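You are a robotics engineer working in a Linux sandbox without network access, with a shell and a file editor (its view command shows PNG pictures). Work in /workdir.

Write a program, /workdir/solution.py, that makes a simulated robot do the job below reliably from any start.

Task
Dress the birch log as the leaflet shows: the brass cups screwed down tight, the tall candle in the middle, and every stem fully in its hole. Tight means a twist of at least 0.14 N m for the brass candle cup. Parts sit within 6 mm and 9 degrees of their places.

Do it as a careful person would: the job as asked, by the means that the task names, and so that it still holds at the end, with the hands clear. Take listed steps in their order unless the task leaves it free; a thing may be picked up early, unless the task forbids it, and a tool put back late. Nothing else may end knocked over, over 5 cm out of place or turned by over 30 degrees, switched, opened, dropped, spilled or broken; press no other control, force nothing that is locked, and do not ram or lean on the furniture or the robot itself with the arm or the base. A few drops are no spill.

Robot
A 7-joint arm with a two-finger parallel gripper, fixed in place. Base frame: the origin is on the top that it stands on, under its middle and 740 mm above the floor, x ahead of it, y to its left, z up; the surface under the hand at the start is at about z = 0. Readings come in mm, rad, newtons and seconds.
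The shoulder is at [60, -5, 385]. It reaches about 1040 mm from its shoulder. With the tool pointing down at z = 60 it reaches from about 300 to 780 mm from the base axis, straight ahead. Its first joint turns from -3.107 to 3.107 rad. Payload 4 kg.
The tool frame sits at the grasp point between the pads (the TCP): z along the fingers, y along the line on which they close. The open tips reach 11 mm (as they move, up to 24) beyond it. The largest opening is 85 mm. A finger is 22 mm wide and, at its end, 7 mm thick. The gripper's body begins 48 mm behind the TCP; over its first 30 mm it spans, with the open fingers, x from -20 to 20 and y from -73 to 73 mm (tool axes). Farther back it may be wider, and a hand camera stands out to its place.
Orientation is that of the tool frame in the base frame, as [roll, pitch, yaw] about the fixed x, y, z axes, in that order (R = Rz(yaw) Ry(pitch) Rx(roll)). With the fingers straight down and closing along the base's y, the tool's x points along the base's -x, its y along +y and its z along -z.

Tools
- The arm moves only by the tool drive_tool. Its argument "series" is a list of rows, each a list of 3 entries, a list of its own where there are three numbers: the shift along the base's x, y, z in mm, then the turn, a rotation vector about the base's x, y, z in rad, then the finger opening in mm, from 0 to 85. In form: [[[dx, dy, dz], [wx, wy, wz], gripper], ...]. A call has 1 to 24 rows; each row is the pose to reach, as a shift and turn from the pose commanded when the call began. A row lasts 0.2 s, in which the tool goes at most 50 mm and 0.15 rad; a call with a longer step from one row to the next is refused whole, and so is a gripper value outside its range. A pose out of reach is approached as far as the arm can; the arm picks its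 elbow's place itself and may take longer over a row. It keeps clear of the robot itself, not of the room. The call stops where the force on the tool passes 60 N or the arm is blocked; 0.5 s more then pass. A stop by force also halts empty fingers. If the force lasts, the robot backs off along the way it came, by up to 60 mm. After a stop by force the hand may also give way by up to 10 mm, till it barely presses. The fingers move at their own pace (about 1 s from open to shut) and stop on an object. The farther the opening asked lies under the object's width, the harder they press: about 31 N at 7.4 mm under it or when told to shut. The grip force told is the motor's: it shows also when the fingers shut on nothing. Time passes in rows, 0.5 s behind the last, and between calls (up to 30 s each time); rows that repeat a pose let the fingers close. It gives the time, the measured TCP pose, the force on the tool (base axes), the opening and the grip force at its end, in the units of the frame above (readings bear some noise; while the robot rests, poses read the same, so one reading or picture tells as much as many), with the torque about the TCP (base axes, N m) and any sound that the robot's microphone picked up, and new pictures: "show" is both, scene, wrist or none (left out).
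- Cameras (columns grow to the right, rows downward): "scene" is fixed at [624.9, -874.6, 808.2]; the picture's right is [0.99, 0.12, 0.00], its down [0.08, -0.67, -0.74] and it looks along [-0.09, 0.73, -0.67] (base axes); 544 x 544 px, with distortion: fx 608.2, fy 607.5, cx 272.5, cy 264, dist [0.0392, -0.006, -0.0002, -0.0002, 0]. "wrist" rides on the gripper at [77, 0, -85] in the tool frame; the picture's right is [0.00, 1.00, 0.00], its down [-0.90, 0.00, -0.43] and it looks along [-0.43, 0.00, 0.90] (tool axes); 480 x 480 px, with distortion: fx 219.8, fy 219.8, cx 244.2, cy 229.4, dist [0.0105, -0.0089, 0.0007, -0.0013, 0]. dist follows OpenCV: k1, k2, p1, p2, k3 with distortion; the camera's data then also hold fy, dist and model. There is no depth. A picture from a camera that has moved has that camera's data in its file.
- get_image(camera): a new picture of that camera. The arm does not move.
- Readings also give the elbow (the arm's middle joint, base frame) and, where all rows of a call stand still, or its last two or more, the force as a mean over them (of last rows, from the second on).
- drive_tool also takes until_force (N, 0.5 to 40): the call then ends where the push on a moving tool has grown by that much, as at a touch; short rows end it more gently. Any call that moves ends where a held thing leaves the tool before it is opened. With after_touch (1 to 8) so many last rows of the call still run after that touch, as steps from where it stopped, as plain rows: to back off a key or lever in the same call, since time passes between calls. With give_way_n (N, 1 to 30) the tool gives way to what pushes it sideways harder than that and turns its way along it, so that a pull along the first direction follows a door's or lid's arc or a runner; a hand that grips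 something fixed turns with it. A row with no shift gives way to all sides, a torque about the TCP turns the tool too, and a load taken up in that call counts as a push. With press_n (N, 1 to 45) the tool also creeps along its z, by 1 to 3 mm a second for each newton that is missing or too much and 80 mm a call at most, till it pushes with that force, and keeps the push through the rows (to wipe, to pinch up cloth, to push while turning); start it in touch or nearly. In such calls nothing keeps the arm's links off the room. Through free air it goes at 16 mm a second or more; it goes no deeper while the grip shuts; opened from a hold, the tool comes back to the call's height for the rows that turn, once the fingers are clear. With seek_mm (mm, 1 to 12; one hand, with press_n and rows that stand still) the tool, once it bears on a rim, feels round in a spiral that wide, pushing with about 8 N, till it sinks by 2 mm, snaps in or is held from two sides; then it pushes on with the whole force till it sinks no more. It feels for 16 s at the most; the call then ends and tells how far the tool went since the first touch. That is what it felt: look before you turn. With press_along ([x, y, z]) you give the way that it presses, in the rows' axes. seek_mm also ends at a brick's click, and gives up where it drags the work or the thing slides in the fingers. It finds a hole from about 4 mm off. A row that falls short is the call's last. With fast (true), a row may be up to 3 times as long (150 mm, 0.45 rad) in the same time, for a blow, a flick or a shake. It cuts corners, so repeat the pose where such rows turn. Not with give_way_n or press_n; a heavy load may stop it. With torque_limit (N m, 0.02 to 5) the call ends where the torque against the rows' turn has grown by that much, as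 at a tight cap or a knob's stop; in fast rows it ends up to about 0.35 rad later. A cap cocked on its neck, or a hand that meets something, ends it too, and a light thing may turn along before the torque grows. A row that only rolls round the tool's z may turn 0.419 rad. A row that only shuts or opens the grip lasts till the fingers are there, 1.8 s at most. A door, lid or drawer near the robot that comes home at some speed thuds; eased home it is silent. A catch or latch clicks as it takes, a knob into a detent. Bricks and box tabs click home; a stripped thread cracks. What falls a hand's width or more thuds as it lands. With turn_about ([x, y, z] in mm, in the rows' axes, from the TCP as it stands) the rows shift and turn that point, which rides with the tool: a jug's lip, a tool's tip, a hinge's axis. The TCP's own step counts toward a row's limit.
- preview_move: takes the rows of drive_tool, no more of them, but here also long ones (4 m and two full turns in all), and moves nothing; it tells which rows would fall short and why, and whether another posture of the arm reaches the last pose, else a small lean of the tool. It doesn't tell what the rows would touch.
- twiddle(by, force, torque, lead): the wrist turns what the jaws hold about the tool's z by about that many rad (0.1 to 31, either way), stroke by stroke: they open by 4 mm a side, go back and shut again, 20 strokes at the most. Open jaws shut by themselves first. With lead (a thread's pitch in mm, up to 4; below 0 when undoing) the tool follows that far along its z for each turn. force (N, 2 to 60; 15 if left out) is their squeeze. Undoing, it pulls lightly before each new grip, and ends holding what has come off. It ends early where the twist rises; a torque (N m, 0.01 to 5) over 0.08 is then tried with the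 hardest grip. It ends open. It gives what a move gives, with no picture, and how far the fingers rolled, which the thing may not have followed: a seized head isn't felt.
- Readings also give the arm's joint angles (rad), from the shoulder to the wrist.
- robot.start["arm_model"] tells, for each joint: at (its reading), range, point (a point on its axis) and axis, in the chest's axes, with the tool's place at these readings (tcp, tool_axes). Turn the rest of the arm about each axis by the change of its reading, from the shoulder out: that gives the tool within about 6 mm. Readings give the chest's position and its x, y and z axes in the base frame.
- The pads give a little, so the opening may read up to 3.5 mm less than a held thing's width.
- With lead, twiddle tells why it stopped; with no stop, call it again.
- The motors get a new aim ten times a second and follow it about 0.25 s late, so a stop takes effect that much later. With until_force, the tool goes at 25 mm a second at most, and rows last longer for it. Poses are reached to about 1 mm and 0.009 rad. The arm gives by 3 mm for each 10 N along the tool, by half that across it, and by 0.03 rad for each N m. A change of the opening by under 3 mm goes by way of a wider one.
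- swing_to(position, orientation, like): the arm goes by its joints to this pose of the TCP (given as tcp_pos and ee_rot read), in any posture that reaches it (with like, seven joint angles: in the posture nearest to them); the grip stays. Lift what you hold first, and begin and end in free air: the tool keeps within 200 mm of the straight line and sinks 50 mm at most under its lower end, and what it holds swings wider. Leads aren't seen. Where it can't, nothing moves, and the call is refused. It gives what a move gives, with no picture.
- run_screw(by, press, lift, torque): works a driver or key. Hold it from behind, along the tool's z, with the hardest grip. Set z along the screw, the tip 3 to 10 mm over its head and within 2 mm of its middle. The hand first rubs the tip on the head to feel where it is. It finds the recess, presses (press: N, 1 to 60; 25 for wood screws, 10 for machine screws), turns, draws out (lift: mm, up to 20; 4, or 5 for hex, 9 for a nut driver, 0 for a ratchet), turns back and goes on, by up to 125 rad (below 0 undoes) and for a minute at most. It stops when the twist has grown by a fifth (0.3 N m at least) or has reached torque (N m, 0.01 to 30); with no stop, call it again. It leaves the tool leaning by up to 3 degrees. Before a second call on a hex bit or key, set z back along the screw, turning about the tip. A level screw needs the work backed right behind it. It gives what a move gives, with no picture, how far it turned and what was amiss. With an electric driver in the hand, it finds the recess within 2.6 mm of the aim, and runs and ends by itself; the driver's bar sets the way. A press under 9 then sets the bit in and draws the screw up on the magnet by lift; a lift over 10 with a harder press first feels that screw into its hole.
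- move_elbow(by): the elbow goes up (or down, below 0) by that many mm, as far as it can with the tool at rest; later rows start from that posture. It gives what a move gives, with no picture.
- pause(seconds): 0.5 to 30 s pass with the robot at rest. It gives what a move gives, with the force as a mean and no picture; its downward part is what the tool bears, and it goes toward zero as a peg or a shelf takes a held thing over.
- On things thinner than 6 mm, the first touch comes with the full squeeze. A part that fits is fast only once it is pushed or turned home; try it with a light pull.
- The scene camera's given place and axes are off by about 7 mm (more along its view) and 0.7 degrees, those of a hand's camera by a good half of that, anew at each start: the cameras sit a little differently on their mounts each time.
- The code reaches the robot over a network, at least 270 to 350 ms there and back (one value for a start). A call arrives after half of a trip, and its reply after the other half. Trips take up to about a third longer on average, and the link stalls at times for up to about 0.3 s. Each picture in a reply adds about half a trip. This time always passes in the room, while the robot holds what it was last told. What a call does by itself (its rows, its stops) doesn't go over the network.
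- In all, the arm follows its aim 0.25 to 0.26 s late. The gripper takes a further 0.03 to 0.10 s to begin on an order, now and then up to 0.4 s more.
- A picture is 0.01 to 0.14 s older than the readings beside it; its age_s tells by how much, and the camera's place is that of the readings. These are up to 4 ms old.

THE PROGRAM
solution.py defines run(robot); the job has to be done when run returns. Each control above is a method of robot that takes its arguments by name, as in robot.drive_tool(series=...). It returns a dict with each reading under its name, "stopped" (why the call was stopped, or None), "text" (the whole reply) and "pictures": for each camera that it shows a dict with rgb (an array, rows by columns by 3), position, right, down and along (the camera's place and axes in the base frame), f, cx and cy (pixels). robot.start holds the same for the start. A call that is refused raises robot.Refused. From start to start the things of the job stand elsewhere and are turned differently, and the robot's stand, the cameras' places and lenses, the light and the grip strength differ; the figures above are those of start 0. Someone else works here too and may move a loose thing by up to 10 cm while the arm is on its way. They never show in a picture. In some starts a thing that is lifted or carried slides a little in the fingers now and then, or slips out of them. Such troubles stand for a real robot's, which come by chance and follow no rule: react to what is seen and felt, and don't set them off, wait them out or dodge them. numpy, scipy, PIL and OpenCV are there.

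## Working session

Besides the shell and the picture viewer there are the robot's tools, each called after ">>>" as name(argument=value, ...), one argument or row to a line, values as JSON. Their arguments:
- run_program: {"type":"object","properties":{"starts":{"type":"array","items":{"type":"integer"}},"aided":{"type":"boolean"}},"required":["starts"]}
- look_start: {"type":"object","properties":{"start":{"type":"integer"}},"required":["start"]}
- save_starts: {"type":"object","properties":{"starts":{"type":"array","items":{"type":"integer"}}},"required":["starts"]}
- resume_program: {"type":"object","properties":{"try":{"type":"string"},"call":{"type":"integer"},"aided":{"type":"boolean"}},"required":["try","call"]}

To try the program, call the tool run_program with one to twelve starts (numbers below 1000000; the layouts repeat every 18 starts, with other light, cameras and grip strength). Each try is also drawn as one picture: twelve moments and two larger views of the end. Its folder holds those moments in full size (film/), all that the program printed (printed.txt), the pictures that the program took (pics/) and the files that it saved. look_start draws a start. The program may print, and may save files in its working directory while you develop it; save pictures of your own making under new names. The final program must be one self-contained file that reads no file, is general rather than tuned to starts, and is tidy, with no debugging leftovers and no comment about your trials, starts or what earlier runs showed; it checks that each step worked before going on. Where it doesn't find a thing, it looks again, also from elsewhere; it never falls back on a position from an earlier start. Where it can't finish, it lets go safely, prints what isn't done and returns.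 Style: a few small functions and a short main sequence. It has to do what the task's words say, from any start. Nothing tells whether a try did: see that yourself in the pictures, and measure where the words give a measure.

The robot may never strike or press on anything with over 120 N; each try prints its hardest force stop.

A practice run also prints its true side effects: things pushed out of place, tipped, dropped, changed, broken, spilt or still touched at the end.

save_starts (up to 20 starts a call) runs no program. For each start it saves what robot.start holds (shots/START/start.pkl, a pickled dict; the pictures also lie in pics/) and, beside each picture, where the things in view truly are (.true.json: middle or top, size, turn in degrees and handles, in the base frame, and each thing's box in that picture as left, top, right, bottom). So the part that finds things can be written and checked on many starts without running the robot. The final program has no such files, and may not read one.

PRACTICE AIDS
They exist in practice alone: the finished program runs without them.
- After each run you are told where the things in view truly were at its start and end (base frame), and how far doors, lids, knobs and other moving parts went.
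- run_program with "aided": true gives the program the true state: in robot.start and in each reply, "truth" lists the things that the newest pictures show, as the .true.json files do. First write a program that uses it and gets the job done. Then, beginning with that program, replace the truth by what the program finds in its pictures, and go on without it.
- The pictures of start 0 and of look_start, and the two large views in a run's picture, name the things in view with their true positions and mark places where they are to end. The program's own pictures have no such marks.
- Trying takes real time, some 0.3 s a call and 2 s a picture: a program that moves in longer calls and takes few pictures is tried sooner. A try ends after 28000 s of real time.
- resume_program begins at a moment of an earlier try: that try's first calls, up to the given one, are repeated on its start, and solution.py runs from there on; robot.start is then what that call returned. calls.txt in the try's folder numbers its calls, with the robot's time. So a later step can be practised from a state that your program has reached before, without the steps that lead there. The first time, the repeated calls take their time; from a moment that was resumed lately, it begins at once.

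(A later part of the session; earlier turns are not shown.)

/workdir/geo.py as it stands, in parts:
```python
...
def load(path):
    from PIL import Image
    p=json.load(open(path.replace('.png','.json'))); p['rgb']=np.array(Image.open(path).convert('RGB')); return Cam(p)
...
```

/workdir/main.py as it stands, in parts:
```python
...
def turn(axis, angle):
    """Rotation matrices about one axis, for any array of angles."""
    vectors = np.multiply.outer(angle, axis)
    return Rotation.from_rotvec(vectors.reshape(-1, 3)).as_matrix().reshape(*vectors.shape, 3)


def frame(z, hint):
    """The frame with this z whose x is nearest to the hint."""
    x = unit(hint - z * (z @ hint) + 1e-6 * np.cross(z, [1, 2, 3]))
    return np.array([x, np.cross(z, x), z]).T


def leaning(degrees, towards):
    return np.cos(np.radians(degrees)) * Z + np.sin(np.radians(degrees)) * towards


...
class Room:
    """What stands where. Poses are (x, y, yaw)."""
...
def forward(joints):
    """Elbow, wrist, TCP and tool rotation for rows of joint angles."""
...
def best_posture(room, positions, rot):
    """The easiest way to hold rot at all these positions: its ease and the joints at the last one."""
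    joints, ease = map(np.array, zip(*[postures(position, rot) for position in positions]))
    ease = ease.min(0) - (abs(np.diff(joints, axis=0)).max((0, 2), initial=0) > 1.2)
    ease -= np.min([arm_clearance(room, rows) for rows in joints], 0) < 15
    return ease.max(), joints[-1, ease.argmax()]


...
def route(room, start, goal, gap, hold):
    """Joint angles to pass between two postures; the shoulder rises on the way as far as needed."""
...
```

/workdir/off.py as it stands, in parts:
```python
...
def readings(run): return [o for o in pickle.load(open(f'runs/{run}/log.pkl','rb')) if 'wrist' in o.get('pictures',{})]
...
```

```bash
cd /workdir && cat src/p3_robot.py src/dev.py build.py
```

```text
# ---------------------------------------------------------------- the robot

class Arm:
    """The robot's controls, in absolute poses."""

    def __init__(self, robot):
        self.robot, self.mount, self.gap = robot, np.zeros(6), 85
        self.hold = None    # the part in the hand, in the tool frame
        self.note(robot.start)

    def note(self, reading):
        self.reading, self.joints = reading, np.array(reading['joint angles'])
        self.position, self.rot = tool_pose(reading)
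        if self.hold and reading['finger_gap'] < 0.4 * self.hold.shape.width:
            kind, self.hold = self.hold.kind, None
            raise Failed(f'the {kind} slipped out of the fingers')
        return reading['stopped']

    def look(self):
        self.note({**self.reading, **self.robot.get_image(camera='wrist')})
        return View(self.reading, self.mount)

    def grip(self, gap):
        self.gap = float(gap)
        self.note(self.robot.drive_tool(series=[[[0, 0, 0], [0, 0, 0], self.gap]] * 2))

    def drive(self, *stops, rot=None, step=35, touch=None):
        """Go through the stops in straight lines. Tells whether the arm was stopped on the way."""
        spin = np.zeros(3) if rot is None else Rotation.from_matrix(rot @ self.rot.T).as_rotvec()
        corners, least = [self.position, *stops], int(norm(spin) / 0.12 / len(stops))
        points = np.concatenate([np.linspace(a, b, max(int(norm(b - a) / step), least) + 2)[1:]
                                 for a, b in zip(corners, corners[1:])])
        rots = turn(spin, np.arange(1, len(points) + 1) / len(points)) @ self.rot
        guard = {'until_force': touch} if touch else {}
        for chunk in np.array_split(np.arange(len(points)), len(points) // 24 + 1):
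            rows = [[(points[k] - self.position).tolist(),
                     Rotation.from_matrix(rots[k] @ self.rot.T).as_rotvec().tolist(), self.gap] for k in chunk]
            if self.note(self.robot.drive_tool(series=rows, **guard)):
                return True
        return False

    def settle(self, position, rot, touch=None):
        """Go to a nearby pose as exactly as the arm can."""
        for _ in range(3):
            if self.drive(position, rot=rot, step=15, touch=touch):
                raise Failed('something is in the way')
            if norm(self.position - position) < 0.9:
                break

    def rise(self):
        if self.position[2] < 220:
            self.drive(np.r_[self.position[:2], 230])

    def travel(self, room, position, rot, joints):
        """Go to a pose in free air."""
        self.rise()
        if abs(joints - self.joints).max() < 0.35:
            if self.drive(position, rot=rot):
                raise Failed('the arm was stopped on its way')
            return
        stops = route(room, self.joints, joints, self.reading['finger_gap'], self.hold)
        poses = [*zip(*forward(stops[:-1])[2:]), (position, rot)]
        for like, (point, turned) in zip(stops, poses):
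            angles = Rotation.from_matrix(turned).as_euler('xyz')
            if self.note(self.robot.swing_to(position=point.tolist(), orientation=angles.tolist(), like=like.tolist())):
                raise Failed('the arm was stopped on its way')

    def go_above(self, room, plan):
        self.travel(room, plan.top, plan.rot, plan.joints)


# ---------------------------------------------------------------- looking

def view_from(arm, room, position, azimuth, lean=0):
    """A picture with the hand pointing down, and the camera on the side that azimuth tells."""
    outward = turn(Z, np.radians(azimuth)) @ X
    rot = frame(-leaning(lean, -outward), outward)
    arm.travel(room, position, rot, best_posture(room, [position], rot)[1])
    return arm.look()


def survey(arm, room, shift=0):
    """Look the whole table over, and find the log and all parts that are not yet mounted."""
    arm.grip(85)
    rings = [(azimuth, 340, 0) for azimuth in range(-50, 116, 33)] + [(azimuth, 470, 27) for azimuth in range(95, -56, -25)]
    views = [view_from(arm, room, turn(Z, np.radians(azimuth + shift)) @ [radius, 0, 345], azimuth + shift, lean)
             for azimuth, radius, lean in rings]
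    if room.log is None:
        log, _ = fit_log_outline(find_log(views), views, 6)
        fits = [fit_log_holes(log + Z * half_turn, views, HOLES, arm.mount, 1, (12, 6, 3, 2)) for half_turn in (0, np.pi)]
        log, mount, seen = max(fits, key=lambda result: len(result[2]))
        if len(seen) < 12:
            raise Failed('the log is not in sight')
        room.log, arm.mount = log, mount
        views = [View(view.reading, mount) for view in views]
    else:
        locate_log(arm, room, views, far=True)
    read_table(views, room, [seat.kind for seat in SEATS if seat not in room.done])
    return views


def calibrate(arm, room, views):
    """Find the camera's true mount from close pictures of the log's holes."""
    azimuth = np.degrees(np.arctan2(room.log[1], room.log[0]))
    for twist in (-60, 0, 60):
        aim = placed(room.log, np.array([[twist, 0, 0.0]]))[0]
        position = aim - turn(Z, np.radians(azimuth + twist)) @ [10, 0, -175]
        views = views + [view_from(arm, room, position * max(1, 350 / norm(position[:2])) ** (1 - Z), azimuth + twist)]
    room.log, arm.mount, _ = fit_log_holes(room.log, views, HOLES, arm.mount, 1, (4, 2, 1.5))


def locate_log(arm, room, views, far=False):
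    """Measure the log again; with far, also where it would be if it had been moved."""
    log, quality = fit_log_outline(room.log, views, 2)
    if far:
        other = find_log(views)
        other[2] += np.pi * np.round((log[2] - other[2]) / np.pi)
        other, other_quality = fit_log_outline(other, views, 6)
        if other_quality > quality + 0.08 and norm(other - log) < 160:
            log, quality = other, other_quality
    if quality < 0.2:
        raise Failed('the log is not where it was')
    room.log = fit_log_holes(log, views, [hole for hole in HOLES if hole not in room.done], arm.mount)[0]


def measure_hold(arm, view, surface=None):
    """Find how the part lies in the fingers. surface tells the distance from what its tip touches."""
    def cost(tips, axes, offsets):
        return 2 * np.log1p(np.square(offsets)).sum(1) + (3 * abs(surface(tips) + 0.5) if surface else 0)

    part = arm.hold.moved(arm.position, arm.rot)
    guesses = [fit(part, [view], (2, 1.5, 1.5), (0.05, 0.05, 0.05), arm.rot, cost, (2.0, 0.8))]
    if likeness(guesses[0], [view]) < 0.6:
        rough = fit(part, [view], (6, 2, 3), (0.1, 0.3, 0.1), arm.rot, cost, (3.0, 1.5))
        guesses.append(fit(rough, [view], (2, 1.5, 1.5), (0.05, 0.05, 0.05), arm.rot, cost, (0.8,)))
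    scores = [likeness(guess, [view]) - 0.06 * k for k, guess in enumerate(guesses)]
    arm.hold = guesses[np.argmax(scores)].seen_from(arm.position, arm.rot)
    return max(scores)


# ---------------------------------------------------------------- taking and leaving

def choose_grip(room, part, holds):
    """Score, hold and reach for a part, and a spot to move it to first if it cannot go straight in."""
    direct = (*direct_grip(room, part, holds), None)
    if direct[0] > 0:
        return direct
    score, *moving = moving_grip(room, part, holds)
    return (min(score, 1) - 3, *moving) if min(score, 1) - 3 > direct[0] else direct


def look_closely(arm, room, part, plan):
    """Measure a loose part from above and from the side. Returns the pictures."""
    arm.go_above(room, plan)
    views = [arm.look()]
    sides = plan.top - 30 * Z + np.outer([90, -90, 50, -50], unit(plan.rot[:, 1] * [1, 1, 0]))
    ease = [best_posture(room, [plan.top, side], plan.rot)[0] for side in sides]
    merit = np.minimum(hand_clearance(room, sides, plan.rot, 85), 30) + 60 * np.minimum(ease, 0.2) + [5, 5, 0, 0]
    arm.drive(sides[merit.argmax()])
    views.append(arm.look())
    kept = fit_resting(part, views, room, 3)
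    station = part.shape.middle if part.shape.stem else part.shape.profile[-1][0] / 2
    score, found = recognise(part.kind, kept.tip + station * kept.axis, views, room)
    if score < likeness(kept, views) + 0.1 + 0.1 * (found.axis[2] > 0.9):
        score, found = likeness(kept, views), kept
    if score < 0.3:
        raise Failed(f'the {part.kind} is not where it was')
    part.tip, part.axis = found.tip, found.axis
    return views


def take(arm, room, part, hold, plan, views):
    """Grip a loose part and lift it."""
    arm.grip(plan.gap)
    arm.go_above(room, plan)
    arm.drive(plan.position - BACK_OFF * plan.rot[:, 2], rot=plan.rot)
    view = arm.look()
    found = fit_resting(part, views + [view], room, 2)
    if likeness(found, [view]) < 0.25:
        raise Failed(f'the {part.kind} is not where it was')
    position, rot = aligned(hold, found, plan.rot)
    hover = position - BACK_OFF * rot[:, 2]
    arm.drive(hover, rot=rot)
    if arm.drive(position, rot=rot, step=5, touch=4) and norm(arm.position - position) > 5:
        arm.drive(hover)
        raise Failed(f'the fingers met something on the way to the {part.kind}')
    if norm(arm.position - position) > 1.2:
        arm.drive(position, rot=rot, step=2, touch=4)
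    arm.grip(0)
    room.loose.remove(part)
    if not 0.6 * part.shape.width < arm.reading['finger_gap'] < plan.gap - 4:
        arm.grip(plan.gap)
        arm.drive(hover)
        raise Failed(f'the fingers did not get the {part.kind}')
    held = found.seen_from(arm.position, arm.rot)
    arm.hold = held.moved(-held.middle[1] * Y)
    lift = Z * (36 if found.axis[2] > 0.9 else 12)
    arm.drive(position + lift, step=6)
    arm.drive(hover + lift, plan.top)


def let_go(arm, gap):
    """Open the fingers and draw them back."""
    arm.hold = None
    arm.grip(gap)
    arm.drive(arm.position - BACK_OFF * arm.rot[:, 2], step=12)


def set_down(arm, room, spot=None):
    """Leave what the hand holds on free table, at spot or wherever there is room."""
    lying = (90, arm.hold.shape.width / 2)
    spots = [spot] if spot else [other for tilt in (None, lying) for other in resting_spots(room, arm.hold.kind, tilt=tilt)
                                 if tilt or 'candle' not in arm.hold.kind]
    plan, spot = max(((reach_to_leave(room, arm.hold, other), other) for other in spots), key=lambda option: option[0].score)
    if plan.rot is None:
        raise Failed(f'there is no room to put the {spot.kind} down')
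    arm.go_above(room, plan)
    arm.drive(plan.position + 25 * Z, rot=plan.rot)
    arm.drive(plan.position - 8 * Z, rot=plan.rot, step=2, touch=2.5)
    room.loose.append(arm.hold.moved(arm.position, arm.rot))
    let_go(arm, plan.gap)


def fetch(arm, room, seat):
    """Get a part for this seat into the hand, with a grip by which it can be mounted."""
    holds = mounting_holds(room, seat)
    parts = [part for part in room.loose if part.kind == seat.kind]
    if not parts:
        raise Failed(f'no loose {seat.kind} is in sight')
    part = max(parts, key=lambda part: direct_grip(room, part, holds)[0])
    for _ in range(4):
        score, hold, plan, spot = choose_grip(room, part, holds)
        if score > -15:
            views = look_closely(arm, room, part, plan)
            score, hold, plan, spot = choose_grip(room, part, holds)
        if score <= -15:
            break
        take(arm, room, part, hold, plan, views)
        if spot is None:
            return
        set_down(arm, room, spot)
        part = room.loose[-1]
    raise Failed(f'there is no good way to grip the {seat.kind}')


# ---------------------------------------------------------------- mounting

def bring_to(arm, room, seat):
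    """Carry the held part to just before its seat, and measure both. Returns the plan."""
    plan = reach_to_mount(room, arm.hold, seat)
    for far in (True, False):
        if plan.score < -15:
            raise Failed(f'the {seat.kind} cannot be mounted as it is held')
        if far:
            arm.go_above(room, plan)
        else:
            if norm(Rotation.from_matrix(plan.rot @ arm.rot.T).as_rotvec()) > 0.3:
                arm.go_above(room, plan)
            hover = plan.position + 50 * on_log(room.log, seat).axis
            arm.drive(np.r_[hover[:2], arm.position[2]], hover, rot=plan.rot)
        view = arm.look()
        locate_log(arm, room, [view], far)
        if measure_hold(arm, view) < 0.2:
            raise Failed(f'the {seat.kind} does not lie well in the fingers')
        plan = reach_to_mount(room, arm.hold, seat) if far else plan
    return plan


def advance(arm, room, seat, depth, force):
    """Line the held part up with its seat and feel it in. Returns how deep it went, and if it bears."""
    mouth = on_log(room.log, seat)
    position, rot = aligned(arm.hold, mouth, arm.rot)
    arm.settle(position + 6 * mouth.axis, rot, 4)
    bears = arm.drive(position - depth * mouth.axis, rot=rot, step=1.3, touch=force)
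    return (position - arm.position) @ mouth.axis, bears


def push_in(arm, room, seat):
    """Put the held stem or candle into its hole, down to the bottom."""
    full = (seat.tip - home_of(seat).tip) @ seat.axis
    for _ in range(5):
        depth, bears = advance(arm, room, seat, full + 7, 4)
        if bears and depth > full - 4:
            return
        axis = on_log(room.log, seat).axis
        if depth < 7:
            view = arm.look()
            locate_log(arm, room, [view])
            measure_hold(arm, view, lambda tips: log_distance(local(room.log, tips)) if seat.shape.stem else tips[:, 2] - seat.tip[2])
        arm.drive(arm.position + (depth + 8) * axis, step=4)
        if depth >= 7:
            view = arm.look()
            locate_log(arm, room, [view])
            measure_hold(arm, view)
    raise Failed(f'the {seat.kind} does not go into its hole')


def screw_on(arm, room, seat):
    """Set the held cup on its stud and screw it down tight."""
    if arm.hold.axis[2] > -np.cos(np.radians(8)):
        raise Failed('the cup lies askew in the fingers')
    arm.hold = Part('cup', arm.hold.middle + arm.hold.shape.middle * Z, -Z)
    depth, bears = advance(arm, room, seat, 12, 3)
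    if not bears or depth < -5:
        raise Failed('the cup does not sit on its stud')
    arm.hold = None
    stud = on_log(room.log, seat).tip
    for _ in range(6):
        stop = arm.note(arm.robot.twiddle(by=8, force=20, torque=0.2, lead=1.25))
        arm.gap = arm.reading['finger_gap']
        if stop:
            return
        if norm((stud - arm.position)[:2]) > 1:
            arm.drive(np.r_[stud[:2], arm.position[2]], step=1, touch=4)
    raise Failed('the cup does not get tight')


def mount(arm, room, seat):
    """Fetch a part, mount it and check that it sits."""
    fetch(arm, room, seat)
    plan = bring_to(arm, room, seat)
    (screw_on if seat.kind == 'cup' else push_in)(arm, room, seat)
    let_go(arm, max(plan.gap, arm.gap))
    view = arm.look()
    part = seated(room, seat, [view])
    room.done[seat] = home_of(seat)


def seated(room, seat, views):
    home = on_log(room.log, home_of(seat))
    return fit(home, views, (1, 1, 4), 0.03, frame(home.axis, X), lambda tips, axes, offsets: np.square(offsets).sum(1) / 3, (2.0, 0.9))


def recover(arm, room, attempt):
    if arm.hold:
        arm.drive(arm.position + 40 * (arm.rot @ arm.hold.axis), step=8)
        set_down(arm, room)
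    arm.rise()
    survey(arm, room, (0, 12, -12)[attempt % 3])


def run(robot):
    arm, room = Arm(robot), Room()
    arm.drive(np.r_[arm.position[:2], max(arm.position[2], 350)])
    calibrate(arm, room, survey(arm, room))
    for seat in SEATS:
        for attempt in range(3):
            try:
                mount(arm, room, seat)
                break
            except (Failed, robot.Refused) as trouble:
                report(trouble)
                recover(arm, room, attempt)
    arm.rise()
# ================= development logging =================
import pickle, time, traceback, functools
_F=open('log.txt','w'); _S={'arm':None,'truth':[],'n':0,'pics':[],'calls':0}
_N={'brass candle cup':'cup','short candle':'short candle','tall candle':'tall candle','pine cone':'cone','berry sprig':'berry','white rose':'rose','pine sprig':'pine','birch log':'log'}
def L(*a):
    arm=_S['arm']; print('%4d c%d p%d'%(arm.reading['t'] if arm else 0,_S['calls'],len(_S['pics'])),*a,file=_F,flush=True)
def report(t): L('!!! FAILED',t); print(int(_S['arm'].reading['t']),t)
def r1(v): return str(np.round(v,1).tolist()).replace(' ','')
def _err(part,rot=None):
    T=[t for t in _S['truth'] if _N.get(t['name'])==part.kind]
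    if not T: return 'no truth'
    t=min(T,key=lambda t:norm(np.array(t['centre'])-part.middle)); Ln=t['size'][2]; e=part.tip+part.axis*Ln/2-t['centre']
    dt=np.degrees(np.arccos(np.clip(part.axis[2],-1,1)))-t['tilt']; dy=(np.degrees(np.arctan2(part.axis[1],part.axis[0]))-t['yaw']+270)%360-180
    return 'e%s tilt%d%+.0f yaw%+.0f'%(r1(e if rot is None else rot.T@e),t['tilt'],dt,dy if t['tilt']>15 else 0)
def _logerr(log):
    T=[t for t in _S['truth'] if t['name']=='birch log']
    return r1(log[:2]-T[0]['centre'][:2])+' %.1f'%((np.degrees(log[2])-T[0]['yaw']+180)%360-180) if T else r1(log*[1,1,57.3])
def _hold(h): return 'mid%s ang%.0f skew%.0f'%(r1(h.middle),np.degrees(np.arctan2(-h.axis[0],-h.axis[2])),np.degrees(np.arcsin(h.axis[1])))
class _Robot:
    def __init__(s,r): s.r=r; s.start=r.start; s.Refused=r.Refused
    def __getattr__(s,n):
        def f(**k):
            o=getattr(s.r,n)(**k); _S['calls']+=1
            if o.get('truth') and o.get('pictures'): _S['truth']=o['truth']
            if 'wrist' in (o.get('pictures') or {}):
                a=_S['arm']; _S['pics'].append(1); room=_S.get('room')
                pickle.dump(dict(reading={**a.reading,**o},mount=a.mount,hold=a.hold and vars(a.hold),log=room and room.log),open('p%03d.pkl'%len(_S['pics']),'wb'))
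            if o.get('stopped') or n=='twiddle': L('   ',n,'stop:',str(o['stopped'])[:70],'F',o.get('force'),'z',o['tcp_pos'][2],'gap',o['finger_gap'],[(k,v) for k,v in o.items() if 'roll' in k])
            return o
        return f
def _wrap(name,after):
    f=globals()[name]
    @functools.wraps(f)
    def g(*a,**k):
        r=f(*a,**k)
        try: m=after(r,*a,**k); m is not None and L(name,m)
        except Exception as e: L(name,'logfail',repr(e))
        return r
    globals()[name]=g
def _dump(room,name):
    d=dict(vars(room)); d['loose']=[(p.kind,p.tip,p.axis) for p in room.loose]; d['done']=[SEATS.index(s) for s in room.done]; d['mount']=_S['arm'].mount; pickle.dump(d,open(name,'wb'))
def _sv(r,arm,room,*a):
    _S['room']=room; _S['n']+=1; _dump(room,'room%d.pkl'%_S['n']); return ' '.join('%s%.2f'%(p.kind[:2],getattr(p,'score',0)) for p in room.loose)+' n=%d'%len(room.loose)
_wrap('survey',_sv)
_wrap('calibrate',lambda r,arm,room,v:r1(arm.mount*[1,1,1,57,57,57])+' log '+_logerr(room.log))
_wrap('locate_log',lambda r,arm,room,*a,**k:_logerr(room.log))
_wrap('measure_hold',lambda r,arm,*a:'%.2f %s %s'%(r,_hold(arm.hold),_err(arm.hold.moved(arm.position,arm.rot),arm.rot)))
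_wrap('choose_grip',lambda r,room,part,holds:'%s %s %.1f %s gap%s lean%s %s'%(part.kind,r1(part.middle),r[0],r[1] and _hold(r[1]),r[2] and r[2].gap,r[2] and r[2].rot is not None and int(np.degrees(np.arccos(-r[2].rot[2,2]))),'MOVE' if r[3] else ''))
_wrap('look_closely',lambda r,arm,room,part,plan:'%.2f %s'%(likeness(part,r),_err(part)))
_wrap('aligned',lambda r,hold,target,rot:('target '+_err(target)) if _S['arm'].hold is None else None)
_wrap('take',lambda r,arm,*a:'gap %.1f %s'%(arm.reading['finger_gap'],_hold(arm.hold)))
_wrap('set_down',lambda r,arm,room,*a:r1(room.loose[-1].middle))
_wrap('bring_to',lambda r,arm,room,seat:'score %.1f gap %.0f lean %.0f yz %.2f'%(r.score,r.gap,np.degrees(np.arccos(-r.rot[2,2])),r.rot[2,1]))
_wrap('advance',lambda r,arm,*a:'depth %.1f %s F%s T%s'%(r[0],r[1],r1(arm.rot.T@arm.reading['force']),np.round(arm.rot.T@arm.reading['wrist_torque'],2).tolist()))
def _seated(r,room,seat,views):
    home=on_log(room.log,home_of(seat)); T=[t for t in _S['truth'] if _N.get(t['name'])==seat.kind]
    m='%s seat%d fit out %.1f like %.2f'%(seat.kind,SEATS.index(seat),(r.tip-home.tip)@home.axis,likeness(r,views))
    if T:
        t=min(T,key=lambda t:norm(np.array(t['centre'])-home.middle)); e=frame(home.axis,Z if home.axis[2]<.99 else X).T@(t['centre']-home.tip-home.axis*t['size'][2]/2); m+=' TRUE up/side/out %s tilt %d'%(r1(e),t['tilt'])
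    return m+' ======'
_wrap('seated',_seated)
_ArmInit=Arm.__init__
def _ai(self,robot): _S['arm']=None; _ArmInit(self,robot); _S['arm']=self
Arm.__init__=_ai
_run=run
def run(robot):
    try: _run(_Robot(robot))
    except Exception: L(traceback.format_exc()); print(traceback.format_exc()[-500:])
    L('end')
import glob,sys
main=''.join(open(f).read() for f in sorted(glob.glob('/workdir/src/p*.py')))
open('/workdir/main.py','w').write(main)
if len(sys.argv)>1:
    open('/workdir/solution.py','w').write(main+''.join('\n\n'+open(f'/workdir/src/{n}.py').read() for n in sys.argv[1:] if n!='final'))
```

>>> run_program(
  starts=[0,1,2,5],
  aided=true,
)

```text
start 0: the program ran to its end; ended at 23 s after 12 calls; force stops 0; side effects: none; picture: runs/010_start0/film.png
truly, at the start (base frame, mm): birch log middle [411.0, 23.0, 43.0], turned -45.0 degrees; short candle middle [311.0, 278.0, 53.0], turned -27.0 degrees; tall candle middle [262.0, 303.0, 73.0], turned -27.0 degrees; short candle middle [360.0, 252.0, 53.0], turned -27.0 degrees; pine cone middle [389.0, -121.0, 22.0], turned -133.0 degrees; berry sprig middle [617.0, -411.0, 13.0], turned -66.0 degrees; pine cone middle [588.0, -46.0, 22.0], turned 168.0 degrees; white rose middle [785.0, -402.0, 15.0], turned -65.0 degrees; pine sprig middle [523.0, -332.0, 24.0], turned 110.0 degrees; berry sprig middle [563.0, 38.0, 13.0], turned -86.0 degrees; pine sprig middle [646.0, -48.0, 29.0], turned -167.0 degrees; pine sprig middle [265.0, -197.0, 24.0], turned -41.0 degrees; pine sprig middle [788.0, -148.0, 24.0], turned 61.0 degrees; brass candle cup middle [322.0, -73.0, 17.0], turned 141.0 degrees; brass candle cup middle [168.0, 257.0, 17.0], turned -88.0 degrees; brass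 candle cup middle [227.0, 377.0, 17.0], turned -111.0 degrees
truly, at the end (base frame, mm): birch log middle [411.0, 23.0, 43.0], turned -45.0 degrees; short candle middle [311.0, 278.0, 53.0], turned -27.0 degrees; tall candle middle [262.0, 303.0, 73.0], turned -27.0 degrees; short candle middle [360.0, 252.0, 53.0], turned -27.0 degrees; pine cone middle [389.0, -121.0, 22.0], turned -133.0 degrees; berry sprig middle [617.0, -411.0, 13.0], turned -66.0 degrees; pine cone middle [588.0, -46.0, 22.0], turned 168.0 degrees; white rose middle [785.0, -402.0, 15.0], turned -65.0 degrees; pine sprig middle [523.0, -332.0, 24.0], turned 110.0 degrees; berry sprig middle [563.0, 38.0, 13.0], turned -86.0 degrees; pine sprig middle [646.0, -48.0, 29.0], turned -167.0 degrees; pine sprig middle [265.0, -197.0, 24.0], turned -41.0 degrees; pine sprig middle [788.0, -148.0, 24.0], turned 61.0 degrees; brass candle cup middle [322.0, -73.0, 17.0], turned 141.0 degrees; brass candle cup middle [168.0, 257.0, 17.0], turned -88.0 degrees; brass candle cup middle [227.0, 377.0, 17.0], turned -111.0 degrees
on=point.tolist(), orientation=angles.tolist(), like=like.tolist())):
                 ~~~~~~~~~~~~~~~~~~~^^^^^^^^^^^^^^^^^^^^^^^^^^^^^^^^^^^^^^^^^^^^^^^^^^^^^^^^^^^^^^^^^^^^^^^^^^
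  File "solution.py", line 1221, in f
    o=getattr(s.r,n)(**k); _S['calls']+=1
           ~~~~~~~~~~~~^^
Refused: it found no way there; nothing moved

start 1: the program ran to its end; ended at 26 s after 14 calls; force stops 0; side effects: none; picture: runs/010_start1/film.png
truly, at the start (base frame, mm): birch log middle [342.0, 318.0, 43.0], turned -3.0 degrees; short candle middle [-10.0, 293.0, 53.0], turned 1.0 degrees; tall candle middle [-65.0, 292.0, 73.0], turned 1.0 degrees; short candle middle [45.0, 293.0, 53.0], turned 1.0 degrees; pine cone middle [640.0, 80.0, 22.0], turned 0.0 degrees; berry sprig middle [544.0, 150.0, 13.0], turned 88.0 degrees; pine cone middle [846.0, 155.0, 22.0], turned -65.0 degrees; white rose middle [715.0, 461.0, 15.0], turned -30.0 degrees; pine sprig middle [425.0, 68.0, 24.0], turned 38.0 degrees; berry sprig middle [723.0, 108.0, 13.0], turned 97.0 degrees; pine sprig middle [358.0, 206.0, 24.0], turned 79.0 degrees; pine sprig middle [573.0, 444.0, 24.0], turned 91.0 degrees; pine sprig middle [400.0, 427.0, 24.0], turned -96.0 degrees; brass candle cup middle [207.0, 222.0, 17.0], turned -22.0 degrees; brass candle cup middle [-116.0, 416.0, 17.0], turned -65.0 degrees; brass candle cup middle [213.0, 427.0, 17.0], turned -25.0 degrees
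truly, at the end (base frame, mm): birch log middle [342.0, 318.0, 43.0], turned -3.0 degrees; short candle middle [-10.0, 293.0, 53.0], turned 1.0 degrees; tall candle middle [-65.0, 292.0, 73.0], turned 1.0 degrees; short candle middle [45.0, 293.0, 53.0], turned 1.0 degrees; pine cone middle [640.0, 80.0, 22.0], turned 0.0 degrees; berry sprig middle [544.0, 150.0, 13.0], turned 88.0 degrees; pine cone middle [846.0, 155.0, 22.0], turned -65.0 degrees; white rose middle [715.0, 461.0, 15.0], turned -30.0 degrees; pine sprig middle [425.0, 68.0, 24.0], turned 38.0 degrees; berry sprig middle [723.0, 108.0, 13.0], turned 97.0 degrees; pine sprig middle [358.0, 206.0, 24.0], turned 79.0 degrees; pine sprig middle [573.0, 444.0, 24.0], turned 91.0 degrees; pine sprig middle [400.0, 427.0, 24.0], turned -96.0 degrees; brass candle cup middle [207.0, 222.0, 17.0], turned -22.0 degrees; brass candle cup middle [-116.0, 416.0, 17.0], turned -65.0 degrees; brass candle cup middle [213.0, 427.0, 17.0], turned -25.0 degrees
on=point.tolist(), orientation=angles.tolist(), like=like.tolist())):
                 ~~~~~~~~~~~~~~~~~~~^^^^^^^^^^^^^^^^^^^^^^^^^^^^^^^^^^^^^^^^^^^^^^^^^^^^^^^^^^^^^^^^^^^^^^^^^^
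  File "solution.py", line 1221, in f
    o=getattr(s.r,n)(**k); _S['calls']+=1
           ~~~~~~~~~~~~^^
Refused: it found no way there; nothing moved

start 2: the program ran to its end; ended at 25 s after 13 calls; force stops 0; side effects: none; picture: runs/010_start2/film.png
truly, at the start (base frame, mm): birch log middle [372.0, 81.0, 43.0], turned -39.0 degrees; short candle middle [222.0, 316.0, 53.0], turned -57.0 degrees; tall candle middle [192.0, 362.0, 73.0], turned -57.0 degrees; short candle middle [252.0, 270.0, 53.0], turned -57.0 degrees; pine cone middle [305.0, -36.0, 22.0], turned 50.0 degrees; berry sprig middle [548.0, -237.0, 51.0], turned -45.0 degrees; pine cone middle [424.0, -170.0, 22.0], turned -14.0 degrees; white rose middle [551.0, -127.0, 51.0], turned -45.0 degrees; pine sprig middle [361.0, -128.0, 24.0], turned 126.0 degrees; berry sprig middle [762.0, -283.0, 13.0], turned -32.0 degrees; pine sprig middle [628.0, -21.0, 24.0], turned 112.0 degrees; pine sprig middle [779.0, 17.0, 24.0], turned 55.0 degrees; pine sprig middle [466.0, -371.0, 24.0], turned 161.0 degrees; brass candle cup middle [150.0, 190.0, 17.0], turned 47.0 degrees; brass candle cup middle [309.0, 414.0, 17.0], turned 16.0 degrees; sprig holder middle [605.0, -180.0, 16.0], turned -45.0 degrees
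truly, at the end (base frame, mm): birch log middle [372.0, 81.0, 43.0], turned -39.0 degrees; short candle middle [222.0, 316.0, 53.0], turned -57.0 degrees; tall candle middle [192.0, 362.0, 73.0], turned -57.0 degrees; short candle middle [252.0, 270.0, 53.0], turned -57.0 degrees; pine cone middle [305.0, -36.0, 22.0], turned 50.0 degrees; berry sprig middle [548.0, -237.0, 51.0], turned -45.0 degrees; pine cone middle [424.0, -170.0, 22.0], turned -14.0 degrees; white rose middle [551.0, -127.0, 51.0], turned -45.0 degrees; pine sprig middle [361.0, -128.0, 24.0], turned 126.0 degrees; berry sprig middle [762.0, -283.0, 13.0], turned -32.0 degrees; pine sprig middle [628.0, -21.0, 24.0], turned 112.0 degrees; pine sprig middle [779.0, 17.0, 24.0], turned 55.0 degrees; pine sprig middle [466.0, -371.0, 24.0], turned 161.0 degrees; brass candle cup middle [150.0, 190.0, 17.0], turned 47.0 degrees; brass candle cup middle [64.0, 242.0, 17.0], turned 115.0 degrees; brass candle cup middle [309.0, 414.0, 17.0], turned 16.0 degrees
on=point.tolist(), orientation=angles.tolist(), like=like.tolist())):
                 ~~~~~~~~~~~~~~~~~~~^^^^^^^^^^^^^^^^^^^^^^^^^^^^^^^^^^^^^^^^^^^^^^^^^^^^^^^^^^^^^^^^^^^^^^^^^^
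  File "solution.py", line 1221, in f
    o=getattr(s.r,n)(**k); _S['calls']+=1
           ~~~~~~~~~~~~^^
Refused: it found no way there; nothing moved

start 5: the program ran to its end; ended at 22 s after 12 calls; force stops 0; side effects: none; picture: runs/010_start5/film.png
truly, at the start (base frame, mm): birch log middle [371.0, 58.0, 43.0], turned -48.0 degrees; short candle middle [219.0, 295.0, 53.0], turned -34.0 degrees; tall candle middle [173.0, 326.0, 73.0], turned -34.0 degrees; short candle middle [265.0, 265.0, 53.0], turned -34.0 degrees; pine cone middle [698.0, -352.0, 22.0], turned -145.0 degrees; berry sprig middle [227.0, -102.0, 14.0], turned -148.0 degrees; pine cone middle [621.0, -10.0, 22.0], turned 116.0 degrees; white rose middle [551.0, -127.0, 51.0], turned -45.0 degrees; pine sprig middle [604.0, -181.0, 70.0], turned -45.0 degrees; berry sprig middle [856.0, -93.0, 13.0], turned -152.0 degrees; pine sprig middle [515.0, 80.0, 24.0], turned -140.0 degrees; pine sprig middle [673.0, -61.0, 30.0], turned 166.0 degrees; pine sprig middle [400.0, -300.0, 24.0], turned -169.0 degrees; brass candle cup middle [359.0, 411.0, 17.0], turned -94.0 degrees; brass candle cup middle [126.0, 378.0, 17.0], turned 80.0 degrees; brass candle cup middle [227.0, 434.0, 17.0], turned 63.0 degrees
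truly, at the end (base frame, mm): birch log middle [371.0, 58.0, 43.0], turned -48.0 degrees; short candle middle [219.0, 295.0, 53.0], turned -34.0 degrees; tall candle middle [173.0, 326.0, 73.0], turned -34.0 degrees; short candle middle [265.0, 265.0, 53.0], turned -34.0 degrees; pine cone middle [698.0, -352.0, 22.0], turned -145.0 degrees; berry sprig middle [227.0, -102.0, 14.0], turned -148.0 degrees; pine cone middle [621.0, -10.0, 22.0], turned 116.0 degrees; white rose middle [551.0, -127.0, 51.0], turned -45.0 degrees; pine sprig middle [604.0, -181.0, 70.0], turned -45.0 degrees; berry sprig middle [856.0, -93.0, 13.0], turned -152.0 degrees; pine sprig middle [515.0, 80.0, 24.0], turned -140.0 degrees; pine sprig middle [673.0, -61.0, 30.0], turned 166.0 degrees; pine sprig middle [400.0, -300.0, 24.0], turned -169.0 degrees; brass candle cup middle [359.0, 411.0, 17.0], turned -94.0 degrees; brass candle cup middle [126.0, 378.0, 17.0], turned 80.0 degrees; brass candle cup middle [227.0, 434.0, 17.0], turned 63.0 degrees
on=point.tolist(), orientation=angles.tolist(), like=like.tolist())):
                 ~~~~~~~~~~~~~~~~~~~^^^^^^^^^^^^^^^^^^^^^^^^^^^^^^^^^^^^^^^^^^^^^^^^^^^^^^^^^^^^^^^^^^^^^^^^^^
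  File "solution.py", line 1221, in f
    o=getattr(s.r,n)(**k); _S['calls']+=1
           ~~~~~~~~~~~~^^
Refused: it found no way there; nothing moved
```

```bash
cd /workdir && cat runs/010_start0/log.txt | cut -c1-200; cat runs/010_start0/calls.txt | cut -c1-330; cat runs/010_start1/calls.txt | tail -3| cut -c1-330; ls runs/010_start0
```

```text
  21 c11 p4 Traceback (most recent call last):
  File "solution.py", line 1265, in run
    try: _run(_Robot(robot))
         ~~~~^^^^^^^^^^^^^^^
  File "solution.py", line 1187, in run
    calibrate(arm, room, survey(arm, room))
                         ~~~~~~^^^^^^^^^^^
  File "solution.py", line 1233, in g
    r=f(*a,**k)
  File "solution.py", line 928, in survey
    views = [view_from(arm, room, turn(Z, np.radians(azimuth + shift)) @ [radius, 0, 345], azimuth + shift, lean)
             ~~~~~~~~~^^^^^^^^^^^^^^^^^^^^^^^^^^^^^^^^^^^^^^^^^^^^^^^^^^^^^^^^^^^^^^^^^^^^^^^^^^^^^^^^^^^^^^^^^^^
  File "solution.py", line 920, in view_from
    arm.travel(room, position, rot, best_posture(room, [position], rot)[1])
    ~~~~~~~~~~^^^^^^^^^^^^^^^^^^^^^^^^^^^^^^^^^^^^^^^^^^^^^^^^^^^^^^^^^^^^^
  File "solution.py", line 907, in travel
    if self.note(self.robot.swing_to(position=point.tolist(), orientation=angles.tolist(), like=like.tolist())):
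                 ~~~~~~~~~~~~~~~~~~~^^^^^^^^^^^^^^^^^^^^^^^^^^^^^^^^^^^^^^^^^^^^^^^^^^^^^^^^^^^^^^^^^^^^^^^^^^
  File "solution.py", line 1221, in f
    o=getattr(s.r,n)(**k); _S['calls']+=1
           ~~~~~~~~~~~~^^
Refused: it found no way there; nothing moved

  21 c11 p4 end
1 1.3 s drive_tool
2 2.5 s drive_tool
3 6.9 s swing_to
4 11.2 s swing_to
5 11.6 s get_image
6 14.4 s swing_to
7 14.8 s get_image
8 18.2 s swing_to
9 18.5 s get_image
10 21.8 s swing_to
11 22.2 s get_image
11 22.8 s swing_to
12 25.1 s swing_to
13 25.4 s get_image
calls.txt
film
film.png
log.txt
p001.pkl
p002.pkl
p003.pkl
p004.pkl
pics
printed.txt
solution.py
```

```bash
cd /workdir && cat > t8.py <<'E'
import pickle,numpy as np
from main import *
np.set_printoptions(precision=2,suppress=True,linewidth=150)
room=Room()
for k in range(1,5):
    r=pickle.load(open(f'runs/010_start0/p{k:03d}.pkl','rb'))['reading']; print(r['joint angles'],r['tcp_pos'],r['t'],list(r.keys()) if k==1 else '')
q=np.array(r['joint angles'])
rings = [(azimuth, 340, 0) for azimuth in range(-50, 116, 33)] + [(azimuth, 470, 27) for azimuth in range(95, -56, -25)]
for az,rad,lean in rings:
    pos=turn(Z,np.radians(az))@[rad,0,345]; outward = turn(Z, np.radians(az)) @ X
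    rot = frame(-leaning(lean, -outward), outward)
    e,j=best_posture(room,[pos],rot); print(az,rad,round(e,2),j)
E
python3 t8.py; grep -n "swing_to" ex0.py ex1.py kin.py 2>/dev/null | head; sed -n 1,200p runs/007_start0/solution.py | tail -30
```

```text
[-0.925, 0.068, 0.113, 2.0, -0.01, 1.077, 0.173] [218.3, -260.4, 345.1] 11.2 ['stopped', 'text', 't', 'tcp_pos', 'ee_rot', 'force', 'wrist_torque', 'finger_gap', 'gripper_force', 'joint angles', 'elbow', 'chest position', 'chest axes', 'truth', 'pictures', 'taken']
[-0.555, 0.028, -0.197, 2.044, 0.007, 1.075, 0.058] [325.3, -99.3, 344.9] 14.4 
[0.134, 0.023, -0.201, 2.051, 0.005, 1.068, -0.059] [327.1, 93.6, 344.7] 18.2 
[0.913, 0.07, -0.098, 1.998, 0.01, 1.075, -0.161] [222.6, 256.6, 345.1] 21.8 
-50 340 0.4 [-1.02  0.07 -0.    2.    0.    1.07  0.15]
-17 340 0.4 [-0.36  0.02 -0.    2.05  0.    1.07  0.06]
16 340 0.4 [ 0.34  0.02 -0.    2.06  0.    1.07 -0.06]
49 340 0.4 [ 1.    0.07 -0.    2.    0.    1.07 -0.15]
82 340 0.4 [ 1.61  0.14 -0.    1.92  0.    1.08 -0.18]
115 340 0.25 [ 1.19  0.67 -1.58  1.83  0.68  1.38 -0.92]
95 470 0.31 [ 1.    0.33 -1.07  1.98  0.74  0.66 -0.83]
70 470 0.39 [ 1.4   0.14 -0.    2.05  0.17  0.5  -0.31]
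45 470 0.39 [ 0.93  0.08 -0.    2.11  0.14  0.49 -0.26]
20 470 0.37 [ 0.42  0.05 -0.    2.15  0.07  0.48 -0.13]
-5 470 0.37 [-0.11  0.04 -0.    2.16 -0.02  0.47  0.03]
-30 470 0.39 [-0.63  0.06 -0.    2.14 -0.11  0.48  0.19]
-55 470 0.39 [-1.13  0.1  -0.    2.09 -0.16  0.49  0.29]
ex0.py:30:        try: s.up(s.r.swing_to(position=[float(v) for v in p],orientation=Rot.from_matrix(R).as_euler('xyz').tolist(),**kw)); s.say('swing err %.1f'%np.linalg.norm(s.p-p)); return True
                q=np.array([q1,q2,q3,q4,-np.arctan2(s6*M[1,2],s6*M[0,2]),s6*np.arccos(M[2,2]),-np.arctan2(s6*M[2,1],-s6*M[2,0])])
                sc=min((LIM-abs(q)).min(),abs(q[5]),.45)-.15*abs(sg)-.03*abs(q[4])-.03*abs(q[2])
                if sc>best[1]: best=(q,sc)
    return best
Z=np.array([0,0,1.])
RL=rz(np.radians(-44.6));PL=np.array([411.2,22.9,0])
def truth(a,name,near):
    T=[t for t in a.o['truth'] if t['name']==name]
    return min(T,key=lambda t:np.linalg.norm(np.array(t['centre'])-near)) if T else None
def axis_of(t):
    y=np.radians(t['yaw']-90);k=np.radians(t['tilt']); return np.array([np.cos(y)*np.sin(k),np.sin(y)*np.sin(k),np.cos(k)])
def hop(a,p,R,h=330):
    if a.p[2]<h-5: a.go([a.p[0],a.p[1],h])
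    top=np.array([p[0],p[1],max(h,p[2])]); q,sc=ik(top,R); print('ik',np.round(q,2),round(sc,2)); a.swing(top,R,q); a.go(p,R)
def fine(a,p,R):
    for i in range(2): a.go(p,R,step=15)
def brief(t): return t and (t['name'],t['centre'],t['yaw'],t['tilt'])
import time
def run(robot):
    t0=time.time(); a=A(robot); sc=robot.start['pictures']['scene']
    P=sc['position']-sc['along']*sc['position'][2]/sc['along'][2]; a0=np.arctan2(P[1],P[0]-60)
    def view(az,r,lean,first=False):
        o=np.array([np.cos(az),np.sin(az),0]); l=np.radians(lean)
        p=np.array([60,0,340])+o*r; R=frame(-Z*np.cos(l)+o*np.sin(l),o)
        if first: a.swing(p,R,ik(p,R)[0]); a.pic()
        else: a.go(p,R,'wrist',step=48)
    a.go([a.p[0],a.p[1],max(a.p[2],340)])
    for i,k in enumerate((-60,-30,0,30,60)): view(a0+np.radians(k),470,35,i==0)
    for k in (70,35,0,-35,-70): view(a0+np.radians(k),350,0)
    print('real',time.time()-t0,t0)
```

```bash
cd /workdir && cat >> t8.py <<'E'
pos=turn(Z,np.radians(82))@[340,0,345]; outward = turn(Z, np.radians(82)) @ X
rot = frame(-Z, outward); j=best_posture(room,[pos],rot)[1]
st=route(room,q,j,85,None); print(st, forward(st)[2])
import off
for s in (1,3,4,6,7,8):
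    R=off.readings(f'007_start{s}')
    for r in (R[4],R[5]): print(s,r['joint angles'],r['tcp_pos'],r['elbow'])
E
python3 t8.py | tail -16; cat off.py | head -30
```

```text
-5 470 0.37 [-0.11  0.04 -0.    2.16 -0.02  0.47  0.03]
-30 470 0.39 [-0.63  0.06 -0.    2.14 -0.11  0.48  0.19]
-55 470 0.39 [-1.13  0.1  -0.    2.09 -0.16  0.49  0.29]
[[ 1.61  0.14 -0.    1.92  0.    1.08 -0.18]] [[ 47.32 336.69 345.  ]]
1 [1.909, 0.131, 0.23, 2.164, -0.154, 0.239, 0.155] [-3.3, 465.9, 340.6] [48.8, 53.5, 804.6]
1 [1.194, 0.274, -0.84, 1.873, 0.225, 1.093, -0.243] [-45.6, 333.9, 338.6] [107.4, 99.1, 790.7]
3 [1.684, 0.143, -0.11, 2.147, 0.086, 0.243, -0.082] [-40.2, 461.6, 340.3] [59.8, 60.2, 801.5]
3 [1.208, 0.291, -0.93, 1.874, 0.26, 1.101, -0.278] [-70.7, 323.2, 339.7] [109.0, 104.5, 787.3]
4 [2.002, 0.136, 0.489, 2.168, -0.318, 0.255, 0.305] [61.0, 470.4, 340.4] [38.3, 59.4, 800.4]
4 [1.293, 0.213, -0.522, 1.878, 0.122, 1.082, -0.127] [3.9, 345.3, 340.2] [90.3, 81.9, 800.6]
6 [1.318, 0.185, -0.646, 2.142, 0.522, 0.274, -0.496] [-84.8, 446.4, 339.8] [84.0, 71.1, 798.5]
6 [1.19, 0.365, -1.126, 1.866, 0.36, 1.136, -0.387] [-103.2, 309.1, 340.8] [123.0, 132.0, 780.3]
7 [1.655, 0.141, -0.15, 2.152, 0.154, 0.243, -0.152] [-39.6, 459.8, 340.7] [59.5, 59.5, 801.9]
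7 [1.201, 0.3, -0.949, 1.869, 0.269, 1.107, -0.291] [-73.3, 323.6, 340.5] [111.6, 106.3, 788.4]
8 [1.203, 0.22, -0.845, 2.131, 0.698, 0.312, -0.667] [-105.2, 441.1, 342.3] [97.5, 79.4, 797.7]
8 [1.196, 0.414, -1.225, 1.874, 0.429, 1.148, -0.469] [-118.5, 301.1, 338.3] [129.5, 149.5, 772.0]
import pickle,json,glob,time,numpy as np
from main import *
from PIL import Image
NAME={'brass candle cup':'cup','short candle':'short candle','tall candle':'tall candle','pine cone':'cone','berry sprig':'berry','white rose':'rose','pine sprig':'pine','birch log':'log'}
def truth(s):
    T={}
    for c in('scene','wrist'):
        for t in json.load(open(f'shots/{s%18}/pics/000_{c}.true.json'))['things']: T[(t['name'],tuple(t['centre']))]=t
    return [dict(t,kind=NAME.get(t['name'],t['name'])) for t in T.values()]
def readings(run): return [o for o in pickle.load(open(f'runs/{run}/log.pkl','rb')) if 'wrist' in o.get('pictures',{})]
def draw(view,parts,scale=1,mask=True):
    im=view.picture['rgb'].copy()
    if mask: im=(im*(0.5+0.5*view.maps['clear'][...,None])).astype(np.uint8)
    im=cv2.resize(im,None,fx=scale,fy=scale,interpolation=cv2.INTER_CUBIC)
    for p in parts:
        if isinstance(p,np.ndarray): pts=[p]
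        else: pts=[outline(d,a,p.tip[None],p.axis[None],view.place)[0][0] for c,d,a in outline_groups(p.shape)]
        for P in pts:
            for u,v in (view.project(P)+.5)*scale-.5:
                if 0<u<im.shape[1] and 0<v<im.shape[0]: cv2.circle(im,(int(round(u)),int(round(v))),1,(0,255,255),-1)
    return im
def save(ims,cols,name='v/a.png'):
    ims=list(ims); ims+=[ims[0]*0]*(-len(ims)%cols); Image.fromarray(np.vstack([np.hstack(ims[i:i+cols]) for i in range(0,len(ims),cols)])).save(name)
```

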